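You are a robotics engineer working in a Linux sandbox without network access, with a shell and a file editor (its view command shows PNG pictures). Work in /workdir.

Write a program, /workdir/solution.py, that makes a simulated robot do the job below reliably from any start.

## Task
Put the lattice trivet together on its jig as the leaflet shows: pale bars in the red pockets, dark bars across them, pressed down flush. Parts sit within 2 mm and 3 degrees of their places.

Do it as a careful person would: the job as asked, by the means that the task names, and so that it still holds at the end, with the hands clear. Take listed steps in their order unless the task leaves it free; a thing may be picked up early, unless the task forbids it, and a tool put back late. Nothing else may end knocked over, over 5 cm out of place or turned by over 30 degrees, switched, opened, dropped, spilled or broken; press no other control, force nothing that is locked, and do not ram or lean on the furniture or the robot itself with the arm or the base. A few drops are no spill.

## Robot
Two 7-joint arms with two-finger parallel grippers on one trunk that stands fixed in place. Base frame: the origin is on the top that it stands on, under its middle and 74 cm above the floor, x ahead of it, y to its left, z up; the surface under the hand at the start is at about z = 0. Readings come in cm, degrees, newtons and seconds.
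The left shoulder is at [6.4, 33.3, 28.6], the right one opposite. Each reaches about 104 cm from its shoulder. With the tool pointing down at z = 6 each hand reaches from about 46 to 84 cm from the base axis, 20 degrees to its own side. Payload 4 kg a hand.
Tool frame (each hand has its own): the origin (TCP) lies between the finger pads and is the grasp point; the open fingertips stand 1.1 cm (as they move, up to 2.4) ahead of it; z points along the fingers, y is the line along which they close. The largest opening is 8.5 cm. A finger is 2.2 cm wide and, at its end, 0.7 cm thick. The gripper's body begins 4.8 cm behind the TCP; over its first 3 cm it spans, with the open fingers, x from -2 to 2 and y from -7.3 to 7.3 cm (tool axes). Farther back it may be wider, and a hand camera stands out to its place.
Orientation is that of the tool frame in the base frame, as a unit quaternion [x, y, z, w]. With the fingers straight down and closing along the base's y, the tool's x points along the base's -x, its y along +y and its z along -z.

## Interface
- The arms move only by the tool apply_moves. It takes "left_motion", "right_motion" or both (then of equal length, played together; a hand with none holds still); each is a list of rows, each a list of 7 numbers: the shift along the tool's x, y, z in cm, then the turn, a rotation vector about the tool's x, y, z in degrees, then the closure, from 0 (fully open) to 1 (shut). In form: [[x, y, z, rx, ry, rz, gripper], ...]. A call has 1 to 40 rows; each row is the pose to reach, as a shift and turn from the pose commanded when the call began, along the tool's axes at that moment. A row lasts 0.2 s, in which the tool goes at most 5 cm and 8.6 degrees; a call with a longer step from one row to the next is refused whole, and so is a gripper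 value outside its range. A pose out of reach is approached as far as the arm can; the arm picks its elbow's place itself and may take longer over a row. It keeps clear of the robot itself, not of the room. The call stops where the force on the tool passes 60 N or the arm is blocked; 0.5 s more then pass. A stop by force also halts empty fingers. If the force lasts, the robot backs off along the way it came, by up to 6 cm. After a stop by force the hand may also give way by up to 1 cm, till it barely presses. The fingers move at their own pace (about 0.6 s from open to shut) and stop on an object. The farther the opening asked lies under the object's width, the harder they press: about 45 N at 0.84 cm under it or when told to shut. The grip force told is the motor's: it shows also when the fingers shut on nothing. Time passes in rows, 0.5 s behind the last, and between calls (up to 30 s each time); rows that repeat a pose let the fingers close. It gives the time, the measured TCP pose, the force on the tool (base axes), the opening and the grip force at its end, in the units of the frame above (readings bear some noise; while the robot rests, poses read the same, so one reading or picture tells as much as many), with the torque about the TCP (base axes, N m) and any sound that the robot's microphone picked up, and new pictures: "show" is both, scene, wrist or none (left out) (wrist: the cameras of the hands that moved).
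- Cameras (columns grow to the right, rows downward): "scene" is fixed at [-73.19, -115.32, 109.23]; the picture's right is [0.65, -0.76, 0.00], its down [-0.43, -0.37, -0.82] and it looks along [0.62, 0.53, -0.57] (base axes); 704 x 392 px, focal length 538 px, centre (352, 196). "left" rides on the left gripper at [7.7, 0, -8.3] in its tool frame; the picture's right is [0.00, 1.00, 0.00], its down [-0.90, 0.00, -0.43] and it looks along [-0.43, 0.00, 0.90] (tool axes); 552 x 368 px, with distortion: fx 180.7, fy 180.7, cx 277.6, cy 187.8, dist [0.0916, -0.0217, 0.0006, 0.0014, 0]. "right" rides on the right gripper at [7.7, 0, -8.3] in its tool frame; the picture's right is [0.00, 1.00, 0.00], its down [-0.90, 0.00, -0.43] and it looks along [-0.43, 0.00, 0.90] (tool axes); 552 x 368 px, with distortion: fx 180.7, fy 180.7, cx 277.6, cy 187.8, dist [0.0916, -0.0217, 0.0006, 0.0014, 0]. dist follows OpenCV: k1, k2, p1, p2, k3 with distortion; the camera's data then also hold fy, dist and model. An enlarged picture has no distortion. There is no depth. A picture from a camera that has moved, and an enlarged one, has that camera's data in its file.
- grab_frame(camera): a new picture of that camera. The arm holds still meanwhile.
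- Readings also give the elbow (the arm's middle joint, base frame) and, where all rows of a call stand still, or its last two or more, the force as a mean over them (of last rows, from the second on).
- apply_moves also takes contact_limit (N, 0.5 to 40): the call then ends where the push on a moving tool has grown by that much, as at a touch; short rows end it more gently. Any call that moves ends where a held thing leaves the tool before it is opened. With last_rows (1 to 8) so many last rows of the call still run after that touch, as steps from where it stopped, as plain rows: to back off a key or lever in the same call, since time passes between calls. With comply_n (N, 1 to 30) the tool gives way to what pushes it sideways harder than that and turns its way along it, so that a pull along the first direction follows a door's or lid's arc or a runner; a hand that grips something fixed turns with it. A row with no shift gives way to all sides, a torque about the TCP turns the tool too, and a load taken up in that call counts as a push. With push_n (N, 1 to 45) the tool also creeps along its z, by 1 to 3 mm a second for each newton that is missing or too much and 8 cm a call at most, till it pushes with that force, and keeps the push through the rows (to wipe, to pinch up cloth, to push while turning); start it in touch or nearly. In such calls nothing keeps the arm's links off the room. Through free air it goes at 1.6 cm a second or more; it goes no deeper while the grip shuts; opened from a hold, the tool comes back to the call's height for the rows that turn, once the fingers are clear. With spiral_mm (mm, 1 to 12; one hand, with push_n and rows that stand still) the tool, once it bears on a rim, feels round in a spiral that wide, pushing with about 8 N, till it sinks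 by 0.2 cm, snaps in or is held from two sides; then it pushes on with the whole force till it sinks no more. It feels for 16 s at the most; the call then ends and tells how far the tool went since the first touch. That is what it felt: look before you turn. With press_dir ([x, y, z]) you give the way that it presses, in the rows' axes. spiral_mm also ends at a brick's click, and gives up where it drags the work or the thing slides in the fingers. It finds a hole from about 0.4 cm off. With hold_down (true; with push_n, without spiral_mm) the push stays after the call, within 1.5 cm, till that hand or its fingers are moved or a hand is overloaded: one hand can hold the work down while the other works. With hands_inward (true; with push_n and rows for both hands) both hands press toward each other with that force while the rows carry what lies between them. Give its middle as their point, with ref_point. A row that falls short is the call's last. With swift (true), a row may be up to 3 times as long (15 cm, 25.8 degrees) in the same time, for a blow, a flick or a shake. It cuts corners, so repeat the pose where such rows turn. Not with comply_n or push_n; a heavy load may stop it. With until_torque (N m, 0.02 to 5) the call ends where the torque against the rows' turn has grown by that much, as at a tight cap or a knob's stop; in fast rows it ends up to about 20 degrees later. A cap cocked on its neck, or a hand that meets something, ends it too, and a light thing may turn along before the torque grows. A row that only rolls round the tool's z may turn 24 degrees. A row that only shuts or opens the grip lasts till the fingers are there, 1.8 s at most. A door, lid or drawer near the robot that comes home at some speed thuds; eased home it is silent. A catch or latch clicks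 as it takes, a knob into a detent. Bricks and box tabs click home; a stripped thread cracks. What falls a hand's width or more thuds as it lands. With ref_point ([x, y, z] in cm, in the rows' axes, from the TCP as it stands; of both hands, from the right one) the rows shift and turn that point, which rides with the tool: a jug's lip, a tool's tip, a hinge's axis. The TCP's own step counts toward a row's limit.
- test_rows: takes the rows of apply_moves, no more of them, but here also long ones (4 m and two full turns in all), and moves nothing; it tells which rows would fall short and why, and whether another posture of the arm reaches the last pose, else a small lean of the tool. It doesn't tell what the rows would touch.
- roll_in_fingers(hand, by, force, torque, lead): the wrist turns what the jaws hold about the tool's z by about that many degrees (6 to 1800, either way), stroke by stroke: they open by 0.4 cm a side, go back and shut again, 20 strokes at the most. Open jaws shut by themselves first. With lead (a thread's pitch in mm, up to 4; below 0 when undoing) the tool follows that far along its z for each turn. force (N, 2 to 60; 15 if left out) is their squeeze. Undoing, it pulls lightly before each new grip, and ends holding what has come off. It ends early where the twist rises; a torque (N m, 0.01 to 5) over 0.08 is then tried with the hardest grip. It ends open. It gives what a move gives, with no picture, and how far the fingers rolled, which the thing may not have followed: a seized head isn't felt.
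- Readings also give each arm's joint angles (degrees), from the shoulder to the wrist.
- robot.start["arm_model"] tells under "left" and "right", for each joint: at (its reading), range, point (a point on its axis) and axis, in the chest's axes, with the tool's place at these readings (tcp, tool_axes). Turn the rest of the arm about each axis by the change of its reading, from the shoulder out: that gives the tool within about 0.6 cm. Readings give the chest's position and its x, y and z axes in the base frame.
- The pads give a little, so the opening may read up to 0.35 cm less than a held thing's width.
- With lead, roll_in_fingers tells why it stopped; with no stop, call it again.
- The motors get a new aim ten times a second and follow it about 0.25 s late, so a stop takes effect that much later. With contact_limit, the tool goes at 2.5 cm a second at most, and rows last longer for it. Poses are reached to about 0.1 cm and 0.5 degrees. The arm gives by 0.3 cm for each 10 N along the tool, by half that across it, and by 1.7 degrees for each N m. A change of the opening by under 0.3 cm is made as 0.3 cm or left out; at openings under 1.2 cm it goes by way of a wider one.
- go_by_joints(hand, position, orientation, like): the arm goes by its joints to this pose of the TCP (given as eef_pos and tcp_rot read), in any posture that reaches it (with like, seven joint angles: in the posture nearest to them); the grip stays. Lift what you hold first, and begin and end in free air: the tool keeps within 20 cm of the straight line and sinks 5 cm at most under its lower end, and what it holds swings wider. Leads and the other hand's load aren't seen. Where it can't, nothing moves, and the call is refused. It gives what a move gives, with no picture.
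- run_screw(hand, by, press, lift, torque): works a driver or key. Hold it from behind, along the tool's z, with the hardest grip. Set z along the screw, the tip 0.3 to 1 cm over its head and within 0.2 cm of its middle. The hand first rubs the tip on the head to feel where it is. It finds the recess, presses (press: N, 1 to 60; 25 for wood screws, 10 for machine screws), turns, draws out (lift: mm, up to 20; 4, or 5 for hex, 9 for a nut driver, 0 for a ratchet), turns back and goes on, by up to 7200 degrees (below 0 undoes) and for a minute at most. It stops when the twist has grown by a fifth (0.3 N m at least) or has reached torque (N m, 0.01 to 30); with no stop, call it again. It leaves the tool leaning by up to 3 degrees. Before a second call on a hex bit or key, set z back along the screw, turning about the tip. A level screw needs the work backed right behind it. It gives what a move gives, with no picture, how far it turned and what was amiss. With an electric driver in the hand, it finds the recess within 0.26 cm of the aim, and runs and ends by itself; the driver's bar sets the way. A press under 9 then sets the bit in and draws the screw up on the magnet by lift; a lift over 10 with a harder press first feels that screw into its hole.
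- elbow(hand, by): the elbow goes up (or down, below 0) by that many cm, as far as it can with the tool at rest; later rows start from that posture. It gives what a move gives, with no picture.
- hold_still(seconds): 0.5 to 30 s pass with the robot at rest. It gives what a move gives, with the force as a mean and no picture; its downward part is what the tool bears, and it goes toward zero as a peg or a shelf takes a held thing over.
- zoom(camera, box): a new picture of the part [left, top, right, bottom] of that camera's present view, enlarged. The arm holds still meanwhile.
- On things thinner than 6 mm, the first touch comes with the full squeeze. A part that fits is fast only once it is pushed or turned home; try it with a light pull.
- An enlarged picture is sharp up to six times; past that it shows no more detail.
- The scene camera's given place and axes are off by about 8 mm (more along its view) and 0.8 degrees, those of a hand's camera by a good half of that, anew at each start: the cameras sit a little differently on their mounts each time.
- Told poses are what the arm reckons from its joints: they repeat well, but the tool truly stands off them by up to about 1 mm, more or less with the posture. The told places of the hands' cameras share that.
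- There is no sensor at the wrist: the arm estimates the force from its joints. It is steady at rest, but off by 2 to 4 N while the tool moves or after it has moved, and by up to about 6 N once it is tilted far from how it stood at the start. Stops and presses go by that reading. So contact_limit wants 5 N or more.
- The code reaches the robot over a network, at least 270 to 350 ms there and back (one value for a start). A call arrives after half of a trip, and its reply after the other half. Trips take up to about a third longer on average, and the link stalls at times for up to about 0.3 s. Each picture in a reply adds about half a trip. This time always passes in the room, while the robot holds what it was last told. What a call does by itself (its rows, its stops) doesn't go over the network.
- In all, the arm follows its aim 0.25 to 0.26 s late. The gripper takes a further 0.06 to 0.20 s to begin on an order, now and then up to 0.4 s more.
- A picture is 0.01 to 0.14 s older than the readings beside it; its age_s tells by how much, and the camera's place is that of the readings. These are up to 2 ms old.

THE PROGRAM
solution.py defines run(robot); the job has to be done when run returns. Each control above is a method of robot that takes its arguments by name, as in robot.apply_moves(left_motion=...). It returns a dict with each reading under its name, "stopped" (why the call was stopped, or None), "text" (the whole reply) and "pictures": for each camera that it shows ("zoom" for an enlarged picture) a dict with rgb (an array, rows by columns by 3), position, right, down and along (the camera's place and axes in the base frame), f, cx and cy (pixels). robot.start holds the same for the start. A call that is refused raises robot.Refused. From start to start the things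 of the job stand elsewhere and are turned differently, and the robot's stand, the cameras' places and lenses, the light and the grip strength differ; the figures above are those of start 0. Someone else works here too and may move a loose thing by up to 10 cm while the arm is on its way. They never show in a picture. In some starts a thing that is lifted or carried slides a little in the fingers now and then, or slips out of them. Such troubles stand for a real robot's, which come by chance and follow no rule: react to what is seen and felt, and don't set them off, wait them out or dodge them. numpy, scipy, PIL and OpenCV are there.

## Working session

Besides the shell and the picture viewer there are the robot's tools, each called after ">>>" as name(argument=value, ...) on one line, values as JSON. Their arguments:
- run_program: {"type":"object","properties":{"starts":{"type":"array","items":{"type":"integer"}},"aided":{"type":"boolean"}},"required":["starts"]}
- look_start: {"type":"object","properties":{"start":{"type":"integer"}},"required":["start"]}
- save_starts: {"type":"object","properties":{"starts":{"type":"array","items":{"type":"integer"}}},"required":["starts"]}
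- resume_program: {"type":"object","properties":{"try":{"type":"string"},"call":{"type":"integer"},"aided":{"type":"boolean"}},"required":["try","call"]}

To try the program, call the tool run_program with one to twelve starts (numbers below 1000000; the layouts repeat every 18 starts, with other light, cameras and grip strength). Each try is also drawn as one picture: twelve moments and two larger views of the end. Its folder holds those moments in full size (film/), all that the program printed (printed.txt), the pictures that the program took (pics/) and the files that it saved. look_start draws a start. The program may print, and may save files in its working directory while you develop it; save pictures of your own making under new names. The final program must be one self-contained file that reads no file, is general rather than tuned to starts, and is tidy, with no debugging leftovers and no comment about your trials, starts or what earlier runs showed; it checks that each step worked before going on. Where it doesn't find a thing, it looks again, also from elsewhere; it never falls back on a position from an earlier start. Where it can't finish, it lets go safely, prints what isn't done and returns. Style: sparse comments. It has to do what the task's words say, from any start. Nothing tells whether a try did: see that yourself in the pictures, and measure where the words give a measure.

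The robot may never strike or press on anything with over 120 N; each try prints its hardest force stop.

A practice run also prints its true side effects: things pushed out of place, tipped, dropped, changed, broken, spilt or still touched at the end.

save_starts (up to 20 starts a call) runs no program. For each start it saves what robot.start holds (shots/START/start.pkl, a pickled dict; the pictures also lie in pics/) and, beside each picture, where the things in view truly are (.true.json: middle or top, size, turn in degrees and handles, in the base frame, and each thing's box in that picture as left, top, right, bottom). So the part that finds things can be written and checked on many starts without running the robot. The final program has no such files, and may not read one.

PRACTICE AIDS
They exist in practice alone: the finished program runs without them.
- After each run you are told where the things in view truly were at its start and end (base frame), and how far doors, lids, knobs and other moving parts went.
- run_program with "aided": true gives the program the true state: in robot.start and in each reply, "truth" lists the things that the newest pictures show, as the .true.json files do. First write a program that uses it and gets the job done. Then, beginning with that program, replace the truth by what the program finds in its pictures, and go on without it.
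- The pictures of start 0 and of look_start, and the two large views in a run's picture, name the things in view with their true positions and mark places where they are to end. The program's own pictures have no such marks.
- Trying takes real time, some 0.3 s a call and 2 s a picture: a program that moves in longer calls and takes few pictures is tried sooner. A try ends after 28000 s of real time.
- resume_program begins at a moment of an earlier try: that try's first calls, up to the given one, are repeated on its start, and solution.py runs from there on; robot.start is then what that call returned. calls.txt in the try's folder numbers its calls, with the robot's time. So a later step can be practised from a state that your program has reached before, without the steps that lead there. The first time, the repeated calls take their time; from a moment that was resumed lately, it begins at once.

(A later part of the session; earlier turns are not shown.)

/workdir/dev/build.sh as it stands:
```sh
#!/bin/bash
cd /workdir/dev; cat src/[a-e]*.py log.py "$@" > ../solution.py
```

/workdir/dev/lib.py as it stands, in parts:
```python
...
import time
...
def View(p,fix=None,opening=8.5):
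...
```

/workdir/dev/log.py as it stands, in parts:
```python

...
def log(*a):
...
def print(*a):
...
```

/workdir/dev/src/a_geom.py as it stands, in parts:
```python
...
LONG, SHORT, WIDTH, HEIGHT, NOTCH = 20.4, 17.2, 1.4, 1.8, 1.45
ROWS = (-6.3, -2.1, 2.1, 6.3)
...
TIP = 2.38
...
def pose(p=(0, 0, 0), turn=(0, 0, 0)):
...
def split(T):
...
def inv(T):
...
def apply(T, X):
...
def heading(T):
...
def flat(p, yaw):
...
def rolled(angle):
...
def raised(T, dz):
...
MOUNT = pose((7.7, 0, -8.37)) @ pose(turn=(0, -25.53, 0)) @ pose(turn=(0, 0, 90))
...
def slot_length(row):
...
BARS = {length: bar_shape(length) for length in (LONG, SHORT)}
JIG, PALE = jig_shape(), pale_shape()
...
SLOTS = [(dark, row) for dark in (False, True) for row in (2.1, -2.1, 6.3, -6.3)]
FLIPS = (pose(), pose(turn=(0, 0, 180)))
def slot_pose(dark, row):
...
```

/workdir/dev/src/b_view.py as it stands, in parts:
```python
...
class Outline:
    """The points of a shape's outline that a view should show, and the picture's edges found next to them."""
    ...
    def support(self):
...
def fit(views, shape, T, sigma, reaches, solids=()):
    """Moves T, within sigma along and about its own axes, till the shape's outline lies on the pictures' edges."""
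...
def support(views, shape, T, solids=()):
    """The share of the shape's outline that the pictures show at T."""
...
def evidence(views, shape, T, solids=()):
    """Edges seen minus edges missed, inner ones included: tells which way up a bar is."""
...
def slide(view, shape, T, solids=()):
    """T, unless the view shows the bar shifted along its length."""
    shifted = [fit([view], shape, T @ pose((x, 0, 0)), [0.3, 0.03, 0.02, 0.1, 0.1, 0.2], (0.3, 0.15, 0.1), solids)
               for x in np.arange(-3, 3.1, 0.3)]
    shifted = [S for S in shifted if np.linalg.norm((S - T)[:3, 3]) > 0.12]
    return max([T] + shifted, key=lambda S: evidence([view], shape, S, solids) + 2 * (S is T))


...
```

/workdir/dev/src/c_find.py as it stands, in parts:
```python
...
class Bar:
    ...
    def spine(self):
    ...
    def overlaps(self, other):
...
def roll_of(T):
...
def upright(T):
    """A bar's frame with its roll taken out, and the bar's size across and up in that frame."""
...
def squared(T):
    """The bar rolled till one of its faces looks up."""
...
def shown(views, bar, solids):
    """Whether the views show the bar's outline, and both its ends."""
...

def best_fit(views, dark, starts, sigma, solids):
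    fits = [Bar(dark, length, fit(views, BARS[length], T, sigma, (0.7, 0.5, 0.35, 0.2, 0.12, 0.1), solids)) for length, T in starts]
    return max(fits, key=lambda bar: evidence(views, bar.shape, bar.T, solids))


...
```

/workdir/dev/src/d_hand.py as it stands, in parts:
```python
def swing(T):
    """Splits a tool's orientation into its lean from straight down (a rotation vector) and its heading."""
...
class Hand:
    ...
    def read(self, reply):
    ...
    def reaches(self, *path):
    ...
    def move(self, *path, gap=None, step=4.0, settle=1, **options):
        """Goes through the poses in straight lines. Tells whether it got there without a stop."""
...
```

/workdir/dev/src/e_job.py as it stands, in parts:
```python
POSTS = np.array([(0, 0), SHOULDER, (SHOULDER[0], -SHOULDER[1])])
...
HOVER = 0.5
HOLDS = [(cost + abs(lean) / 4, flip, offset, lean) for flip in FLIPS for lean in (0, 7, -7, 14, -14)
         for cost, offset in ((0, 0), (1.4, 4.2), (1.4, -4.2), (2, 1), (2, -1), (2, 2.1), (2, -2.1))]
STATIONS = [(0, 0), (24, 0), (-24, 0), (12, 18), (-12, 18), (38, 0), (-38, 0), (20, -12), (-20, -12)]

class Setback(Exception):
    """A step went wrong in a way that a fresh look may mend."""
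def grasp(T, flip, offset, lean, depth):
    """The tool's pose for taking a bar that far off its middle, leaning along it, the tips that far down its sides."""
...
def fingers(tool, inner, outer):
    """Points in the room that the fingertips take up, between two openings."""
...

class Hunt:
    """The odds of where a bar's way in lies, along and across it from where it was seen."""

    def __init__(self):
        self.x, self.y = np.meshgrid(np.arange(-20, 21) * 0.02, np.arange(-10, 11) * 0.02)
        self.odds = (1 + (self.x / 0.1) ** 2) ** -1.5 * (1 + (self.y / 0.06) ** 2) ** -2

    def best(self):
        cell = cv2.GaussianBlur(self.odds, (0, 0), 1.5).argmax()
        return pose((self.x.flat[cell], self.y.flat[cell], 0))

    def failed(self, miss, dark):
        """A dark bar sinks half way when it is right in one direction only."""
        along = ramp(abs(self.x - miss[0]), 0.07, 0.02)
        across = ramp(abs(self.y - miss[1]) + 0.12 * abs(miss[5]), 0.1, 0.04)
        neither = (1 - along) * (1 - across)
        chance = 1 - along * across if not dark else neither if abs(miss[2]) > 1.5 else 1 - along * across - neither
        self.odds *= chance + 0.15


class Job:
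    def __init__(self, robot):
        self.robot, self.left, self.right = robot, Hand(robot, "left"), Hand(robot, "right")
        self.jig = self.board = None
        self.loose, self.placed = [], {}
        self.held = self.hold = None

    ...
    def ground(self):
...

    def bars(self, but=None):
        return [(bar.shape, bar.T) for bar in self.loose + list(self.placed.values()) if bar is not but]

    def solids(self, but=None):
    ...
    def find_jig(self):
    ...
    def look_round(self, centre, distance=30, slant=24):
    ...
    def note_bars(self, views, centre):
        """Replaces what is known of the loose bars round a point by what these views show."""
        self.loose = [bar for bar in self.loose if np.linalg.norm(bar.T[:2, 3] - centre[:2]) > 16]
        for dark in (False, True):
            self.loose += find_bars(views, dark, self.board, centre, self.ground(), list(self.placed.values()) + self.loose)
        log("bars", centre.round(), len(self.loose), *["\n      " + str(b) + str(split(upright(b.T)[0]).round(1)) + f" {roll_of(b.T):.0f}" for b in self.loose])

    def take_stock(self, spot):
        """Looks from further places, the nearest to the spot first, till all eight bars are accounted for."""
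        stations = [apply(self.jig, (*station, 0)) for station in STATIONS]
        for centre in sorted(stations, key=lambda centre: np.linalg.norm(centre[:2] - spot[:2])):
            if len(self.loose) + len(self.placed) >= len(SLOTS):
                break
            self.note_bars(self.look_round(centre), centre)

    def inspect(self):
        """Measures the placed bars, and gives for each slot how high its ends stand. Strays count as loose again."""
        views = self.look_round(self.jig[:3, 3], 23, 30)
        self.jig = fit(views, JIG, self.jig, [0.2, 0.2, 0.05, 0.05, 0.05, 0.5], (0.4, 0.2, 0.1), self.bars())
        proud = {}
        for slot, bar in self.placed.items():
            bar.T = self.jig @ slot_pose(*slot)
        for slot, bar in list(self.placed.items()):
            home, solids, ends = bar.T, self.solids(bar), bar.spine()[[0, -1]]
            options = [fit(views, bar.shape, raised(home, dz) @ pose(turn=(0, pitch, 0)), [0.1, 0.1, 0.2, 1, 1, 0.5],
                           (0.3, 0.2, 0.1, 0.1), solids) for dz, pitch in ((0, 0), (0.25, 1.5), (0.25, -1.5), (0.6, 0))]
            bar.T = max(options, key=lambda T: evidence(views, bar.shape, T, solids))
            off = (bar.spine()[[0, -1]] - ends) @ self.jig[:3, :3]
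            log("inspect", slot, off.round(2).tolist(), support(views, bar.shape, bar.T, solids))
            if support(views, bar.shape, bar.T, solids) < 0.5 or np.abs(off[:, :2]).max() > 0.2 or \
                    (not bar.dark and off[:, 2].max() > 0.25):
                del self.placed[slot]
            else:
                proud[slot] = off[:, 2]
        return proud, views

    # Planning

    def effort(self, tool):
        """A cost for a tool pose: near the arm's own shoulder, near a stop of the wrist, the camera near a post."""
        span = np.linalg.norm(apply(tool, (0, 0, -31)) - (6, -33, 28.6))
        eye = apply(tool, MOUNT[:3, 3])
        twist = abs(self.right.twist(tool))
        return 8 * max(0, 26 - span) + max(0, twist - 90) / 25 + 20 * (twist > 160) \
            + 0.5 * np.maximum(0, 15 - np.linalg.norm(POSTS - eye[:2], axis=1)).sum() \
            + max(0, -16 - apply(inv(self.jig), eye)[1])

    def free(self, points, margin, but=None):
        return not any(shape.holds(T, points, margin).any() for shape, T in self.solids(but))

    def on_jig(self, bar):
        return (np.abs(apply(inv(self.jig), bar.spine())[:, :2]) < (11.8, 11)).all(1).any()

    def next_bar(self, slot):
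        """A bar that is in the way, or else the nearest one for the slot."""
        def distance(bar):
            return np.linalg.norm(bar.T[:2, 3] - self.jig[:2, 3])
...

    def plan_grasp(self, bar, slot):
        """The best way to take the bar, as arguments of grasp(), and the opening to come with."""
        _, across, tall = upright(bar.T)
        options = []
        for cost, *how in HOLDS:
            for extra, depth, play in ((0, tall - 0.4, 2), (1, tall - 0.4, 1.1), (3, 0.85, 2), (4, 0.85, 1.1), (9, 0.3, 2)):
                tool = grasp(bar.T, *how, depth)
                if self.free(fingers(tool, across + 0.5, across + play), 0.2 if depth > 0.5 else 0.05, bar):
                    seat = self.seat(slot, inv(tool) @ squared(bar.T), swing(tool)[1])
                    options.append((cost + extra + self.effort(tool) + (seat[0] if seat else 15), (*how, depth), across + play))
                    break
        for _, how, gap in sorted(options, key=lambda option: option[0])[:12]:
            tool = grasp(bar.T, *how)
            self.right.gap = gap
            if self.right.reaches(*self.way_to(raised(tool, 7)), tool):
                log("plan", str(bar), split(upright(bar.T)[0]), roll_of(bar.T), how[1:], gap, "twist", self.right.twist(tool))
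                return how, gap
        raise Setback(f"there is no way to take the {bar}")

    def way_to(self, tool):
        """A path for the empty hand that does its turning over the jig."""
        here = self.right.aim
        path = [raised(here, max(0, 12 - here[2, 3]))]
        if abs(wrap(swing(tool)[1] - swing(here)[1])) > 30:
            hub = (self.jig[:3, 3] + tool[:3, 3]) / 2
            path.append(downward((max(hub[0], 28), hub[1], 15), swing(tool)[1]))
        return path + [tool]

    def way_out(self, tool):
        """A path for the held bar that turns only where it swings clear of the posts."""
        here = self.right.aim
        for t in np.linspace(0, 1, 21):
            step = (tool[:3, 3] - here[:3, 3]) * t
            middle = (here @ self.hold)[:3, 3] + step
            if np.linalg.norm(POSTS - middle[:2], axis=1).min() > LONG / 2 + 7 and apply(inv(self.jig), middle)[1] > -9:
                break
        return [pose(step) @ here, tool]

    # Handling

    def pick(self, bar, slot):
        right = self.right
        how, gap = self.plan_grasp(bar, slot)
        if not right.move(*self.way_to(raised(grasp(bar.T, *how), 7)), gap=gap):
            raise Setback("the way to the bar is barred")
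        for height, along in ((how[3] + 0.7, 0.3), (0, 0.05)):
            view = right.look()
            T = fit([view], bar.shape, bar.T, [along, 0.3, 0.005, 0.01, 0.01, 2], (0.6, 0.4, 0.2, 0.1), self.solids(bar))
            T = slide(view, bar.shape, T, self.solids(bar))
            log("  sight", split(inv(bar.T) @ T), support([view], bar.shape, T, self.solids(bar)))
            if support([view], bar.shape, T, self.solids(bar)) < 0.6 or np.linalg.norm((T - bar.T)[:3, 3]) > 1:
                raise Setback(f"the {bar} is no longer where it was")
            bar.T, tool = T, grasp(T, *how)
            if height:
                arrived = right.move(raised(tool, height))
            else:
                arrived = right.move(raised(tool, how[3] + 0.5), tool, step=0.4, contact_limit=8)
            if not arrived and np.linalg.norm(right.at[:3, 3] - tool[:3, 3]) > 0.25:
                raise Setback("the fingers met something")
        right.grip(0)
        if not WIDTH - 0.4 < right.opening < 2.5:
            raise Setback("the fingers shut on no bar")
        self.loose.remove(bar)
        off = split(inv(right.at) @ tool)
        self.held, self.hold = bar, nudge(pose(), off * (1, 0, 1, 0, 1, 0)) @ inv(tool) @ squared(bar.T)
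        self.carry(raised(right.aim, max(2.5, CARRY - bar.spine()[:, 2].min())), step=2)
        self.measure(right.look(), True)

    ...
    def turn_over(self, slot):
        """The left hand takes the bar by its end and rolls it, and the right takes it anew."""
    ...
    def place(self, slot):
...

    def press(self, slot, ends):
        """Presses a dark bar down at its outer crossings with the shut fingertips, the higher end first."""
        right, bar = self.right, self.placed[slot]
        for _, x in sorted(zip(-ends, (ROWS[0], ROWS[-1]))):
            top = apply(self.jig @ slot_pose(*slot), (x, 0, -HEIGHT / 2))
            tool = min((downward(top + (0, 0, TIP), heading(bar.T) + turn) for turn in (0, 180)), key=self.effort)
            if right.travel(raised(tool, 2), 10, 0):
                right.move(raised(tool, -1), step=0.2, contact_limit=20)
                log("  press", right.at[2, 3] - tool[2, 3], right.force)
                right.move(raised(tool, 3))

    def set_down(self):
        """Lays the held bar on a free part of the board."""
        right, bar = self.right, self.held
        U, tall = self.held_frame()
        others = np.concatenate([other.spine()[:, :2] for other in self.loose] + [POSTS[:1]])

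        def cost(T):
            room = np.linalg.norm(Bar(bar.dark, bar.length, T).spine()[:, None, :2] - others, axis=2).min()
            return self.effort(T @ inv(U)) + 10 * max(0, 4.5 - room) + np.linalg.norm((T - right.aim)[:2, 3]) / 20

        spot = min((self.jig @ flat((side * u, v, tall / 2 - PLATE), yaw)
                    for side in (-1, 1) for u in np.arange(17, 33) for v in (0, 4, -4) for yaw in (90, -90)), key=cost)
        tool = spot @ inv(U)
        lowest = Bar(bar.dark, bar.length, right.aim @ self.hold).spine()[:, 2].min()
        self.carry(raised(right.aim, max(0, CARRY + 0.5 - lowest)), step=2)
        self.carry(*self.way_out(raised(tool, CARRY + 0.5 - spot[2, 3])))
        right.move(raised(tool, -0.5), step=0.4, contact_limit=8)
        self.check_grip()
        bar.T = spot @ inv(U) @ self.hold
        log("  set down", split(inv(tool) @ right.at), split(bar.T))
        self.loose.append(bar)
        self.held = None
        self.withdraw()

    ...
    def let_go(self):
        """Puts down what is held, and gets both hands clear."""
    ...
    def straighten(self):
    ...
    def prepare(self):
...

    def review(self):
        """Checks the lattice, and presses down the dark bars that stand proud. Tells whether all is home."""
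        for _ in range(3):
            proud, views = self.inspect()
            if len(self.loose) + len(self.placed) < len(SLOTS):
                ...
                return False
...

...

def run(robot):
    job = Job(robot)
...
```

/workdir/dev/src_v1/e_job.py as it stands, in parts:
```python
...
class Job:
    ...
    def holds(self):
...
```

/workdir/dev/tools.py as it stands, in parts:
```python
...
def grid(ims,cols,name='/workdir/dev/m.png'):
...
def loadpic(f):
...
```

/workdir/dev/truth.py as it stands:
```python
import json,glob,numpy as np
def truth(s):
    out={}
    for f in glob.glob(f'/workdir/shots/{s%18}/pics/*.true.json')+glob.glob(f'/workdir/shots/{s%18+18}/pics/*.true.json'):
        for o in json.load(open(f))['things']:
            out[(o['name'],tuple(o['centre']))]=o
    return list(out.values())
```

```bash
cd /workdir; python - <<'E'
exec(open('dev/lib.py').read())
L=np.loadtxt('runs/017_start28/looks.txt')
fs=sorted(glob.glob('runs/017_start28/pics/*right.png'),key=lambda f:int(os.path.basename(f).split('_')[0]))[1:]
print(len(L),len(fs))
idx=[i for i,l in enumerate(L) if l[6]<2 and l[0]>28 and l[1]<-20]
for i in idx: print(i,L[i,:7],os.path.basename(fs[i]))
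E
```

```text
75 75
21 [ 30.156 -21.973   9.091 127.207 127.027   0.18    1.4  ] 089_right.png
22 [  30.185  -21.906    6.764 -127.377 -127.017   -0.72     1.4  ] 091_right.png
31 [ 34.334 -21.952   9.053 127.297 126.937  -0.36    1.4  ] 129_right.png
32 [ 34.342 -21.862   6.724 127.279 127.279   0.18    1.4  ] 131_right.png
38 [  30.584  -38.428    9.133 -179.571   -0.36    10.616    1.4  ] 153_right.png
43 [ 30.326 -54.092   9.203 179.885   0.      0.18    1.4  ] 173_right.png
44 [ 32.263 -24.032   9.239 180.      0.      0.18    1.4  ] 175_right.png
53 [ 35.069 -38.926   9.137 179.885   0.      0.      1.4  ] 204_right.png
54 [ 32.172 -24.048   9.076 179.885  -0.18   -0.54    1.4  ] 206_right.png
55 [ 32.284 -24.04    8.129 179.885  -0.18   -0.54    1.4  ] 208_right.png
64 [ 28.113 -28.146   9.408 179.446  -0.36  -10.788   1.4  ] 245_right.png
65 [ 28.031 -28.287   8.463 179.454  -1.079 -10.609   1.4  ] 247_right.png
```

```bash
cd /workdir; python - <<'E'
exec(open('dev/lib.py').read())
ims=[cv2.imread(f'runs/017_start28/pics/{n}_right.png') for n in ('173','175')]
grid([cv2.resize(i[20:330,150:410],None,fx=2.2,fy=2.2,interpolation=cv2.INTER_CUBIC) for i in ims],2)
E
```

```text
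(no output)
```

View /workdir/dev/m.png

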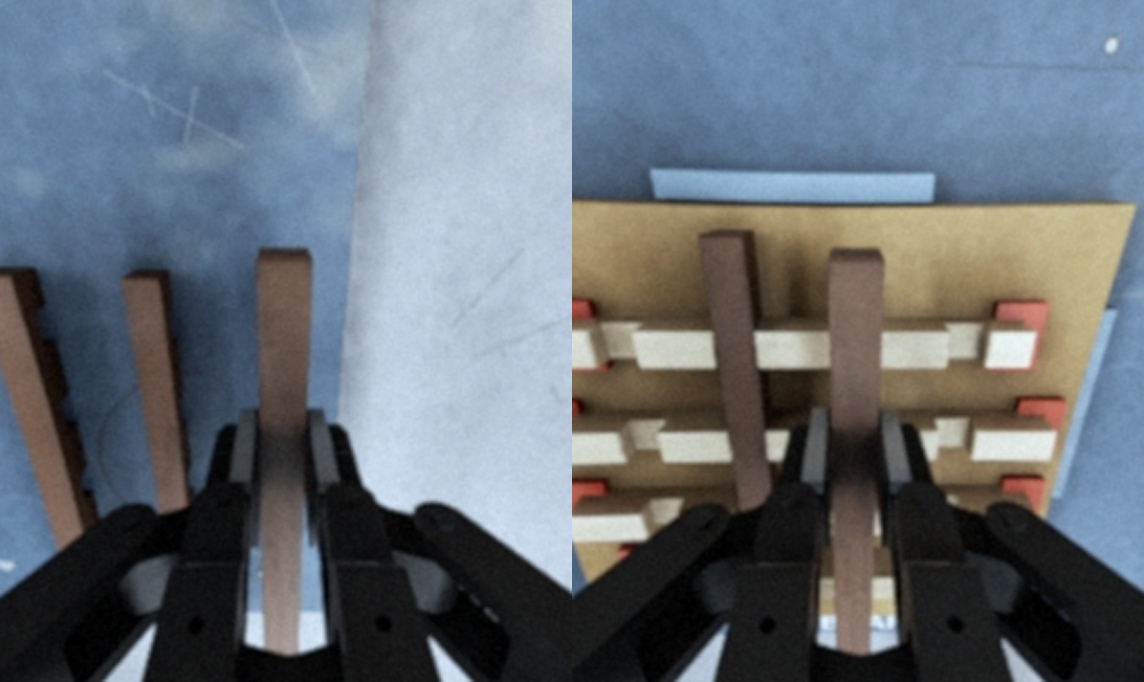

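```bash
cd /workdir; cat > dev/t12.py <<'E'
exec(open('/workdir/dev/lib.py').read())
L=np.loadtxt('runs/017_start28/looks.txt')
for i,n in ((43,'173'),(44,'175')):
    v=View(loadpic(f'runs/017_start28/pics/{n}_right.png'),L[i,7:13].copy(),1.4)
    shape=BARS[LONG]
    for fl in FLIPS[:1]:
      hold=pose((-4.2,0,TIP-1.4+0.9))@fl
      guess=v.tool@hold
      T = fit([v], shape, guess, [0.08, 0.1, 0.06, 0.5, 0.3, 0.5], (0.3, 0.15, 0.1, 0.06))
      print(n,split(inv(guess)@T),support([v],shape,T),evidence([v],shape,T))
      for x in np.arange(-1.5,1.6,.3):
        S=fit([v], shape, T @ pose((x, 0, 0)), [0.3, 0.03, 0.02, 0.1, 0.1, 0.2], (0.3, 0.15, 0.1))
        o=Outline(v,shape,S,0,(),True)
        print('  ',round(x,1),split(inv(guess)@S)[:3],round(support([v],shape,S),2),round(evidence([v],shape,S),1),len(o.X),(abs(o.X[:,0])>10.19).sum())
E
python dev/t12.py
```

```text
173 [-0.063 -0.018  0.007 -0.004 -0.015  0.19 ] 0.9725454874855766 17.035724230904556
   -1.5 [-1.563 -0.024  0.008] 0.79 5.8 33 10
   -1.2 [-1.263 -0.021  0.008] 0.79 6.0 34 10
   -0.9 [-1.048 -0.022  0.008] 0.81 6.9 35 10
   -0.6 [-0.434 -0.02   0.008] 0.97 12.2 36 10
   -0.3 [-0.073 -0.019  0.009] 0.98 17.8 39 10
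   0.0 [-0.071 -0.019  0.008] 0.98 17.6 39 10
   0.3 [ 0.223 -0.018  0.008] 0.83 13.8 41 10
   0.6 [ 0.537 -0.017  0.009] 0.79 7.8 40 10
   0.9 [ 0.842 -0.016  0.009] 0.79 8.6 43 10
   1.2 [ 1.051 -0.015  0.009] 0.76 7.0 42 10
   1.5 [ 1.437 -0.014  0.009] 0.74 6.9 45 10
175 [-0.063 -0.014  0.004 -0.003  0.001  0.15 ] 0.8777842108953755 12.696594590566866
   -1.5 [-1.563 -0.02   0.005] 0.72 3.6 33 10
   -1.2 [-1.263 -0.018  0.005] 0.71 3.6 34 10
   -0.9 [-0.963 -0.018  0.004] 0.67 2.7 35 10
   -0.6 [-0.451 -0.017  0.005] 0.84 8.3 37 10
   -0.3 [-0.447 -0.017  0.004] 0.84 8.3 37 10
   0.0 [-0.07  -0.016  0.005] 0.88 13.4 39 10
   0.3 [ 0.237 -0.014  0.005] 0.75 10.1 41 10
   0.6 [ 0.558 -0.013  0.005] 0.68 4.0 41 10
   0.9 [ 0.992 -0.013  0.005] 0.77 7.8 43 10
   1.2 [ 1.104 -0.012  0.005] 0.77 13.0 44 10
   1.5 [ 1.437 -0.012  0.005] 0.64 3.0 45 10
```

```bash
cd /workdir; cp -r dev/src dev/src_v2; python - <<'E'
p='dev/src/e_job.py'; s=open(p).read()
def rep(a,b,n=1):
    global s
    assert s.count(a)>=1,a
    s=s.replace(a,b) if n==0 else s.replace(a,b,n)
def between(a,b,new):
    global s
    i=s.index(a); j=s.index(b,i); s=s[:i]+new+s[j:]
between('HOLDS = [','STATIONS','''HOLDS = [(cost + abs(lean) / 4, flip, offset, lean) for flip in FLIPS for lean in (0, 7, -7, 14, -14, 24, -24)
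         for cost, reach in ((0, 0), (1.4, 4.2), (2, 1), (2, 2.1), (5, 7.5)) for offset in {reach, -reach}]
''')
rep('''        self.loose, self.placed = [], {}
''','''        self.loose, self.placed, self.tried = [], {}, []
''')
between('    def inspect(self):','    # Planning','''    def inspect(self, views, slot):
        """The bar that sits in the slot, or None."""
        dark, length, home = slot[0], slot_length(slot[1]), self.jig @ slot_pose(*slot)
        ideal = Bar(dark, length, home)
        solids = self.ground() + [(bar.shape, bar.T) for bar in self.known() if not bar.overlaps(ideal)]
        starts = [(length, raised(home, dz) @ pose(turn=(0, pitch, 0))) for dz, pitch in ((0, 0), (0.25, 1.5), (0.25, -1.5), (0.6, 0))]
        starts += [(length, home @ rolled(180))] * (slot not in self.placed)
        bar = best_fit(views, dark, starts, [0.1, 0.1, 0.2, 1, 1, 0.5], solids, (0.3, 0.2, 0.1, 0.1))
        off = np.abs((bar.spine() - ideal.spine()) @ self.jig[:3, :3]).max(0)
        share = support(views, bar.shape, bar.T, solids)
        log("inspect", slot, off.round(2).tolist(), share)
        if slot not in self.placed:
            seen = share > 0.75 and shown(views, bar, solids) and bar.T[:3, 2] @ home[:3, 2] > 0
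        elif not dark and any(other.dark for other in self.placed.values()):
            return ideal if share > 0.35 else None
        else:
            seen = share > 0.5
        return bar if seen and (off < (0.2, 0.2, 0.6 if dark else 0.25)).all() else None

    def review(self):
        """Looks which slots are filled, and for any bars that aren't accounted for then."""
        views = self.look_round(self.jig[:3, 3], 23, 30)
        self.jig = fit(views, JIG, self.jig, [0.2, 0.2, 0.05, 0.05, 0.05, 0.5], (0.4, 0.2, 0.1), self.bars())
        if support(views, JIG, self.jig, self.bars()) < 0.45 and self.find_jig():
            views = self.look_round(self.jig[:3, 3], 23, 30)
        for slot in SLOTS:
            based = not slot[0] or sum(not dark for dark, _ in self.placed) == len(ROWS)
            bar = self.inspect(views, slot) if based else None
            self.placed.pop(slot, None)
            if bar:
                self.placed[slot] = bar
                self.loose = [other for other in self.loose if not other.overlaps(bar)]
        if len(self.known()) < len(SLOTS):
            self.note_bars(views, self.jig[:3, 3])

''')
rep('''    def bars(self, but=None):
        return [(bar.shape, bar.T) for bar in self.loose + list(self.placed.values()) if bar is not but]
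''','''    def known(self):
        return self.loose + list(self.placed.values())

    def bars(self, but=None):
        return [(bar.shape, bar.T) for bar in self.known() if bar is not but]
''')
rep('self.ground(), list(self.placed.values()) + self.loose)','self.ground(), self.known())')
rep('''            if len(self.loose) + len(self.placed) >= len(SLOTS):
                break''','''            if len(self.known()) >= len(SLOTS):
                break''')
rep('''        log("bars", centre.round(), len(self.loose), *["\\n      " + str(b) + str(split(upright(b.T)[0]).round(1)) + f" {roll_of(b.T):.0f}" for b in self.loose])''',
'''        log("bars", centre.round(), len(self.loose), len(self.placed), *[str(b).replace(" bar", "") + str(split(upright(b.T)[0]).round(1)[[0, 1, 2, 5]]) + f"{roll_of(b.T):.0f}" for b in self.loose if np.linalg.norm(b.T[:2, 3] - centre[:2]) < 19])''')
between('    def effort(self, tool):','    def on_jig','''    def effort(self, tool):
        """A cost for a tool pose: near the arm's own shoulder, near a stop of the wrist, near a post, tried before."""
        span = np.linalg.norm(apply(tool, (0, 0, -31)) - (6, -33, 28.6))
        eye, body = apply(tool, [MOUNT[:3, 3], (0, 0, -9)])
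        twist = abs(self.right.twist(tool))
        return 8 * max(0, 26 - span) + max(0, twist - 90) / 25 + 20 * (twist > 160) \\
            + 0.5 * max(0, 15 - post_distance(eye)) + 3 * max(0, 11.5 - post_distance(body)) \\
            + max(0, -16 - apply(inv(self.jig), eye)[1])

    def blocked(self, points, margin, but):
        """The share of the points that lie in anything but that bar."""
        inside = [shape.holds(T, points, margin) for shape, T in self.solids(but)]
        return np.any(inside + [post_distance(points) < 5.5], 0).mean()

    def repeats(self, tool):
        return sum((np.abs(split(inv(T) @ tool)) < (0.5, 0.5, 0.5, 3, 3, 3)).all() for T in self.tried)

''')
rep('near a post, tried before."""','near a post."""')
rep('''class Hunt:''','''def post_distance(p):
    return np.linalg.norm(p[..., None, :2] - POSTS, axis=-1).min(-1)


class Hunt:''')
rep('np.linalg.norm(POSTS - middle[:2], axis=1).min() >','post_distance(middle) >')
rep('''        bar = min(filter(self.on_jig, self.loose), key=distance, default=None) \\''','''        bar = min(filter(self.on_jig, self.loose), key=lambda bar: (not bar.dark, distance(bar)), default=None) \\''')
between('    def plan_grasp(self','    def way_to','''    def plan_grasp(self, bar, slot):
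        """The best way to take the bar, as arguments of grasp(), and the opening to come with; None if there is none."""
        _, across, tall = upright(bar.T)
        options = []
        for cost, *how in HOLDS:
            for extra, depth, play in ((0, tall - 0.4, 2), (1, tall - 0.4, 1.1), (3, 0.85, 2), (4, 0.85, 1.1)):
                tool = grasp(bar.T, *how, depth)
                if not self.blocked(fingers(tool, across + 0.5, across + play), 0.2, bar):
                    seat = self.seat(slot, inv(tool) @ squared(bar.T), swing(tool)[1])
                    cost += extra + self.effort(tool) + 3 * self.repeats(tool) + (min(seat[0], 15) if seat else 15)
                    options.append((cost, tool, ((*how, depth), across + play)))
                    break
        return self.reachable(options)

    def plan_drag(self, bar):
        """Where to press on the bar, and the shift that brings it to where the fingers have room; None if there is none."""
        U, across, tall = upright(bar.T)
        rim = apply(U, [(x, y, 0.35 - tall / 2) for x in np.linspace(-0.5, 0.5, 21) * bar.length for y in (-across / 2, across / 2)])
        room = np.concatenate([fingers(grasp(bar.T, pose(), x, 0, 0.85), across, across + 2) for x in (0, 4.2, -4.2, 7.5, -7.5)])
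        options = []
        for x, y in ((0, 2.5), (0, -2.5), (4, 2.5), (4, -2.5), (-4, 2.5), (-4, -2.5), (5, 0), (-5, 0)):
            shift = flat((0, 0, 0), heading(U))[:3, :3] @ (x, y, 0)
            crowding = 60 * sum(self.blocked(rim + t * shift, 0, bar) for t in (0.4, 1)) + 30 * self.blocked(room + shift, 0.2, bar)
            for cost, *how in HOLDS:
                tool = grasp(bar.T, *how, 0)
                cost += crowding + abs(x) / 4 + self.effort(tool) + self.effort(pose(shift) @ tool) + 3 * self.repeats(tool)
                options.append((cost, tool, (tool, shift)))
        return self.reachable(options)

    def reachable(self, options):
        """Of options (cost, tool pose, plan), the plan of the cheapest that the arm can get to."""
        for cost, tool, plan in sorted(options, key=lambda option: option[0])[:16]:
            if cost < 45 and self.right.reaches(*self.way_to(raised(tool, 7)), tool):
                log("plan", cost, split(tool)[:3], swing(tool), "twist", self.right.twist(tool))
                self.tried.append(tool)
                return plan
        return None

''')
rep('''    def pick(self, bar, slot):
        right = self.right
        how, gap = self.plan_grasp(bar, slot)
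''','''    def drag(self, bar):
        """Slides a bar under the shut fingertips."""
        right, plan = self.right, self.plan_drag(bar)
        if plan is None:
            raise Setback(f"there is no way to get at the {bar}")
        tool, shift = plan
        if right.move(*self.way_to(raised(tool, 7)), raised(tool, 1.5), gap=0):
            right.move(raised(tool, -0.4), step=0.3, contact_limit=8)
            log("  touch", right.at[2, 3] - tool[2, 3], shift)
            if abs(right.at[2, 3] - tool[2, 3]) < 0.35:
                right.move(*[right.aim] * 5, pose(shift) @ right.aim, step=0.3, push_n=12)
                log("  dragged", right.at[:3, 3] - tool[:3, 3], right.force)
                right.aim = right.at
            right.move(raised(right.aim, 3))

    def pick(self, bar, how, gap):
        right = self.right
        log(" pick", bar, split(upright(bar.T)[0]), roll_of(bar.T), np.array(how[1:]), gap)
''')
between('    def press(self','    def set_down','''    def press(self, slot):
        """Presses a dark bar down at its outer crossings with the shut fingertips. Tells whether it feels flush."""
        right, home, felt = self.right, self.jig @ slot_pose(*slot), []
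        ends = self.placed[slot].spine()[[0, -1], 2]
        for _, x in sorted(zip(-ends, (ROWS[0], ROWS[-1]))):
            tools = [(abs(lean) / 4, grasp(home @ pose((x, 0, 0)), flip, 0, lean, 0)) for flip in FLIPS for lean in (0, 12, -12, 24, -24)]
            tool = self.reachable([(cost + self.effort(tool), tool, tool) for cost, tool in tools])
            if tool is not None and right.move(*self.way_to(raised(tool, 7)), raised(tool, 2), gap=0):
                right.move(raised(tool, -1), step=0.2, contact_limit=20)
                log("  press", right.at[2, 3] - tool[2, 3], right.force)
                felt.append(right.at[2, 3] - tool[2, 3])
                right.move(raised(tool, 3))
        return max(felt, default=1) < 0.17

''')
between('    def review(self):\n        """Checks the lattice','def run(robot)','''    def advance(self, slot):
        """Puts a bar into the slot, or else clears the way for one."""
        bar = self.next_bar(slot)
        plan = self.plan_grasp(bar, slot)
        if plan is None:
            self.drag(bar)
            return self.recover(bar.T[:3, 3])
        self.pick(bar, *plan)
        wanted = bar.fits(slot) and not any(map(self.on_jig, self.loose))
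        if wanted and (slot_pose(*slot) @ inv(self.hold))[2, 2] > -0.5:
            self.turn_over(slot)
        if not (wanted and self.seat(slot, self.hold)):
            return self.set_down()
        self.place(slot)
        if len(self.placed) == len(ROWS):
            self.review()
            self.take_stock(self.jig[:3, 3])

    def finish(self):
        """Checks the whole lattice, and presses down dark bars that look proud. Tells whether all is home."""
        self.review()
        for slot, bar in list(self.placed.items()):
            if bar.dark and bar.spine()[:, 2].max() > self.jig[2, 3] + HEIGHT / 2 + 0.12 and not self.press(slot):
                self.loose.append(self.placed.pop(slot))
        self.take_stock(self.jig[:3, 3])
        return len(self.placed) == len(SLOTS)

    def recover(self, spot):
        self.let_go()
        self.straighten()
        self.note_bars(self.look_round(spot), spot)
        self.review()
        self.take_stock(spot)

    def build(self):
        """Gives what is left undone."""
        if not self.prepare():
            return "the jig wasn't found"
        searches = 0
        for _ in range(30):
            self.straighten()
            slot = next((slot for slot in SLOTS if slot not in self.placed), None)
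            if slot is None:
                if self.finish():
                    return None
            elif self.next_bar(slot):
                try:
                    self.advance(slot)
                except Setback as setback:
                    print("Setback:", setback)
                    self.recover(self.right.aim[:3, 3])
            elif searches < 2:
                searches += 1
                self.loose = []
                self.recover(self.jig[:3, 3])
            else:
                return f"no {Bar(slot[0], slot_length(slot[1]), None)} was found; {len(self.placed)} of 8 bars are in"
        return f"only {len(self.placed)} of 8 bars are in"


''')
open(p,'w').write(s)
p='dev/src/c_find.py'; s=open(p).read()
rep('''def best_fit(views, dark, starts, sigma, solids):
    fits = [Bar(dark, length, fit(views, BARS[length], T, sigma, (0.7, 0.5, 0.35, 0.2, 0.12, 0.1), solids)) for length, T in starts]''','''def best_fit(views, dark, starts, sigma, solids, reaches=(0.7, 0.5, 0.35, 0.2, 0.12, 0.1)):
    fits = [Bar(dark, length, fit(views, BARS[length], T, sigma, reaches, solids)) for length, T in starts]''')
open(p,'w').write(s)
p='dev/src/b_view.py'; s=open(p).read()
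rep('+ 2 * (S is T))','+ 4 * (S is T))')
open(p,'w').write(s)
E
dev/build.sh; python -c "import solution"
```

```text
(no output)
```

```bash
cd /workdir; python - <<'E'
p='dev/src/e_job.py'; s=open(p).read()
def rep(a,b,n=1):
    global s
    assert s.count(a)>=1,a
    s=s.replace(a,b,n)
rep('''    def recover(self, spot):
        self.let_go()
        self.straighten()
''','''    def recover(self, bar=None):
        """Frees the hands, and looks anew round the bar that was being handled and at the jig."""
        spot = self.right.aim[:3, 3]
        self.let_go()
        self.straighten()
        if bar in self.loose:
            spot = bar.T[:3, 3]
''')
rep('''    def advance(self, slot):
        """Puts a bar into the slot, or else clears the way for one."""
        bar = self.next_bar(slot)
''','''    def advance(self, bar, slot):
        """Puts the bar into the slot, or else aside."""
''')
rep('return self.recover(bar.T[:3, 3])','return self.recover(bar)')
rep('''            if slot is None:
                if self.finish():
                    return None
            elif self.next_bar(slot):
                try:
                    self.advance(slot)
                except Setback as setback:
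                    print("Setback:", setback)
                    self.recover(self.right.aim[:3, 3])
''','''            bar = slot and self.next_bar(slot)
            if slot is None:
                if self.finish():
                    return None
            elif bar:
                try:
                    self.advance(bar, slot)
                except Setback as setback:
                    print("Setback:", setback)
                    self.recover(bar)
''')
rep("self.recover(self.jig[:3, 3])","self.recover()")
open(p,'w').write(s)
E
cat > dev/xres.py <<'E'

_prep = Job.prepare
def _p(self):
    ok = _prep(self); self.review(); return ok
Job.prepare = _p
E
dev/build.sh xres.py; python -c "import solution"
```

```text
(no output)
```

>>> resume_program(try="017_start34", call=99)

```text
start 34: the program ran to its end; ended at 669 s after 217 calls; force stops 0; side effects: none; picture: runs/018_start34/film.png
truly, at the start (base frame, cm): short maple bar middle [27.7, 2.0, 2.3], turned -90.0 degrees; long maple bar middle [14.9, 7.1, 0.7], turned -99.0 degrees; long maple bar middle [38.1, 2.0, 2.3], turned -90.0 degrees; short maple bar middle [32.9, 2.0, 2.3], turned -90.0 degrees; short walnut bar middle [31.0, -43.7, 2.3], turned 0.0 degrees; long walnut bar middle [31.0, -38.5, 2.3], turned 0.0 degrees; long walnut bar middle [31.0, -54.1, 2.3], turned 0.0 degrees; short walnut bar middle [31.0, -48.9, 2.3], turned 0.0 degrees; trivet jig middle [33.0, -22.0, 2.5], turned -90.0 degrees; trivet board middle [35.0, -22.0, 1.1], turned -90.0 degrees; trivet leaflet middle [65.4, -27.9, 13.3], turned -94.0 degrees
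truly, at the end (base frame, cm): short maple bar middle [39.3, -21.9, 3.9], turned -90.0 degrees; long maple bar middle [35.1, -21.9, 3.9], turned 90.0 degrees; long maple bar middle [30.9, -21.9, 3.9], turned -90.0 degrees; short maple bar middle [26.7, -21.9, 3.9], turned -90.0 degrees; short walnut bar middle [33.1, -15.6, 3.9], turned 0.0 degrees; long walnut bar middle [33.0, -19.8, 3.9], turned 0.0 degrees; long walnut bar middle [33.0, -24.0, 3.9], turned 0.0 degrees; short walnut bar middle [33.0, -28.2, 3.9], turned 0.0 degrees; trivet jig middle [33.0, -22.0, 2.5], turned -90.0 degrees; trivet board middle [35.0, -22.0, 1.1], turned -90.0 degrees; truck chassis middle [36.0, 55.0, 18.5], turned 92.0 degrees; truck chassis middle [36.0, 55.0, 16.7], turned 91.0 degrees; truck chassis middle [44.5, 55.0, 18.5], turned 93.0 degrees; truck chassis middle [36.0, 55.0, 14.9], turned 92.0 degrees; truck chassis middle [44.5, 55.0, 16.7], turned 90.0 degrees; truck chassis middle [44.5, 55.0, 14.9], turned 90.0 degrees
The trivet is put together.
```

```bash
cd /workdir; cat > dev/lg.sh <<'E'
#!/bin/bash
# short view of a log
grep -v "^  base\|^posture\|^  sight.* 0\.[89].$\|^  hold.* 0\.[89]. $\|^  corner\|^  pressed -\|^  pressed 0.0\|^inspect.* 0\.[89].$\|^plan [0-4]\.\|^jig 0.[89]\|out of reach, approached as far as the arm can: row 1'" $1/log.txt | sed 's/  */ /g; s/\[ /[/g' | cut -c1-${2:-140}
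E
chmod +x dev/lg.sh; dev/lg.sh runs/018_start34; grep inspect runs/018_start34/log.txt | tail -8
```

```text
bars [33. -46. 3.] 4 0 long dark[31. -38.4 2.3 0.1]180 long dark[31. -54. 2.3 0.1]-180 short dark[31. -43.6 2.3 0.1]180 short dark[31. -48.8
bars [33. 2. 3.] 7 0 short pale[32.8 2. 2.3 90.1]0 short pale[27.6 2. 2.3 90.1]0 long pale[16.5 6.9 0.7 86.3]-90
bars [33. -22. 3.] 8 0 long dark[31. -38.4 2.3 0.1]180 long pale[30.8 -21.9 3.9 90. ]-0
inspect (False, -2.1) [0.01, 0.1, 0.07] 0.14
inspect (False, 6.3) [0.01, 0.06, 0.38] 0.19
inspect (False, -6.3) [0.01, 0.14, 0.38] 0.14
plan 27.72 [17.04 15.4 3.01] (array([-23.95, 1.54, 0. ]), np.float64(86.32757401927927)) twist 8.65
 pick long pale bar [16.49 6.89 0.7 0. 0. 86.33] -90.00 [7.5 -24. 1. ] 2.90
 down [0. 0.] [0.02 0. 0.11 0.07 0.4 0.09] [1. 0.2 0.1]
 pick short pale bar [32.77 2.03 2.3 -0. -0. 90.08] 0.00 [4.2 0. 1.4] 3.40
 down [0. 0.] [0.04 0.01 0. 0.15 0.02 -0.36] [0.6 0.3 0.4]
 pick short pale bar [27.57 2.02 2.3 -0. 0. 90.08] 0.00 [0. 0. 1.4] 3.40
 down [0. 0.] [0.03 -0. -0.02 -0.16 -0.02 0. ] [-0.9 0.1 0.2]
inspect (True, 2.1) [0.03, 0.12, 0.1] 0.31
inspect (True, -2.1) [0.03, 0.04, 0.21] 0.32
inspect (True, 6.3) [0.03, 0.06, 0.13] 0.33
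inspect (True, -6.3) [0.06, 0.06, 0.1] 0.33
 pick long dark bar [30.99 -38.39 2.3 0. 0. 0.14] 180.00 [0. 0. 1.4] 3.40
 down [0. 0.] [-0.02 0. -0. -0.08 0.24 0.02] [-0.3 0.9 3.2]
 pick long dark bar [31. -54.03 2.3 0. -0. 0.06] -180.00 [0. 0. 1.4] 3.40
 down [0. 0.] [0.05 -0. 0. -0.2 -0.11 -0.09] [0.4 -1. 0.1]
 pick short dark bar [30.99 -43.6 2.3 0. -0. 0.13] 180.00 [0. 0. 1.4] 3.40
 down [0. 0.] [0.02 -0.03 -0.02 0.29 0.02 0.05] [0.5 -0.9 1. ]
 pick short dark bar [30.96 -48.83 2.3 0. -0. 0.07] 180.00 [0. 0. 1.4] 3.40
 down [0. 0.] [0.04 0.08 -0.06 -0.25 0. 0.03] [1.7 -1.6 1.1]
 press -0.03 [0.3 0.8 -0.5]
 press -0.03 [0.3 0.6 1.7]
 press -0.04 [0.5 0.9 3.7]
 press -0.04 [1.3 -0.3 2.4]
 press -0.04 [0.6 0.4 3.2]
 press -0.02 [1.2 0.9 2.4]
PRINT The trivet is put together.
inspect (False, 2.1) [0.03, 0.0, 0.01] 0.97
inspect (False, -2.1) [0.04, 0.02, 0.03] 0.96
inspect (False, 6.3) [0.03, 0.01, 0.02] 0.98
inspect (False, -6.3) [0.04, 0.01, 0.01] 0.97
inspect (True, 2.1) [0.03, 0.04, 0.13] 0.90
inspect (True, -2.1) [0.03, 0.03, 0.11] 0.89
inspect (True, 6.3) [0.0, 0.06, 0.17] 0.85
inspect (True, -6.3) [0.09, 0.06, 0.18] 0.90
```

```bash
cd /workdir; cat > dev/x2.py <<'E'

def run(robot):
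    job = Job(robot); job.prepare(); job.review()
    for k in range(2):
        bar = min(job.loose, key=lambda b: b.T[2, 3] + 9 * b.dark) if k == 0 else next(b for b in job.loose if not b.dark and b.length == SHORT)
        log("before", bar, split(bar.T))
        job.drag(bar); job.recover(bar)
E
dev/build.sh x2.py; python -c "import solution"
```

```text
(no output)
```

>>> resume_program(try="017_start34", call=99)

```text
start 34: the program ran to its end; ended at 415 s after 76 calls; force stops 0; side effects: none; picture: runs/019_start34/film.png
truly, at the start (base frame, cm): short maple bar middle [27.7, 2.0, 2.3], turned -90.0 degrees; long maple bar middle [14.9, 7.1, 0.7], turned -99.0 degrees; long maple bar middle [38.1, 2.0, 2.3], turned -90.0 degrees; short maple bar middle [32.9, 2.0, 2.3], turned -90.0 degrees; short walnut bar middle [31.0, -43.7, 2.3], turned 0.0 degrees; long walnut bar middle [31.0, -38.5, 2.3], turned 0.0 degrees; long walnut bar middle [31.0, -54.1, 2.3], turned 0.0 degrees; short walnut bar middle [31.0, -48.9, 2.3], turned 0.0 degrees; trivet jig middle [33.0, -22.0, 2.5], turned -90.0 degrees; trivet board middle [35.0, -22.0, 1.1], turned -90.0 degrees; trivet leaflet middle [65.4, -27.9, 13.3], turned -94.0 degrees
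truly, at the end (base frame, cm): short maple bar middle [27.7, 2.0, 2.3], turned -90.0 degrees; long maple bar middle [14.3, 7.2, 0.7], turned -90.0 degrees; long maple bar middle [30.9, -21.9, 3.9], turned -90.0 degrees; short maple bar middle [35.4, 2.2, 2.3], turned -89.0 degrees; short walnut bar middle [31.0, -43.7, 2.3], turned 0.0 degrees; long walnut bar middle [31.0, -38.5, 2.3], turned 0.0 degrees; long walnut bar middle [31.0, -54.1, 2.3], turned 0.0 degrees; short walnut bar middle [31.0, -48.9, 2.3], turned 0.0 degrees; trivet jig middle [33.0, -22.0, 2.5], turned -90.0 degrees; trivet board middle [35.0, -22.0, 1.1], turned -90.0 degrees; truck chassis middle [36.0, 55.0, 18.5], turned 92.0 degrees; truck chassis middle [36.0, 55.0, 16.7], turned 91.0 degrees; truck chassis middle [44.5, 55.0, 18.5], turned 93.0 degrees; truck chassis middle [36.0, 55.0, 14.9], turned 92.0 degrees; large toy wheel middle [18.9, 62.3, 17.9], turned 89.0 degrees; truck chassis middle [44.5, 55.0, 16.7], turned 90.0 degrees
```

```bash
cd /workdir; grep -v inspect runs/019_start34/log.txt | cut -c1-200 | tail -14
```

```text
bars [33.  2.  3.] 7 0 short pale[32.8  2.1  2.3 90. ]0 short pale[27.6  2.   2.3 90.2]-0 long pale[16.5  6.9  0.7 86.4]-90
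bars [ 33. -22.   3.] 8 0 long dark[ 31.  -38.4   2.3   0.1]180 long pale[ 30.8 -21.9   3.9  90.1]-0
before long pale bar [ 16.52   6.9    0.7  -70.94 -66.64  66.64]
plan 0.00 [16.52  6.9   3.78] (array([-0., -0., -0.]), np.float64(86.42138625540439)) twist 10.56
  touch -0.04 [-2.5   0.16  0.  ]
  dragged [-2.11  0.38 -0.06] [ 4.8  0.6 12.5]
posture [87.2, 28.2, 12.8, 110.0, -9.1, 43.1, 17.1]
bars [17.  7.  1.] 7 1 short pale[32.8  2.1  2.3 90. ]0 short pale[27.7  2.   2.3 90. ]0 long pale[14.3  7.2  0.7 90.1]-90
before short pale bar [32.79  2.05  2.3  -0.    0.   90.05]
plan 0.00 [32.79  2.05  5.58] (array([ 0., -0.,  0.]), np.float64(90.04844764062682)) twist 36.79
  touch -0.07 [2.5 0.  0. ]
  dragged [ 2.35 -0.09 -0.1 ] [ 0.5 -2.   8.5]
posture [59.1, 32.8, 13.7, 100.9, -10.1, 47.9, 49.4]
bars [33.  2.  2.] 7 1 short pale[27.6  2.1  2.3 90.1]-0 short pale[35.3  2.3  2.3 91.1]0
```

```bash
cd /workdir; dev/build.sh; python -c "import solution"
```

```text
(no output)
```

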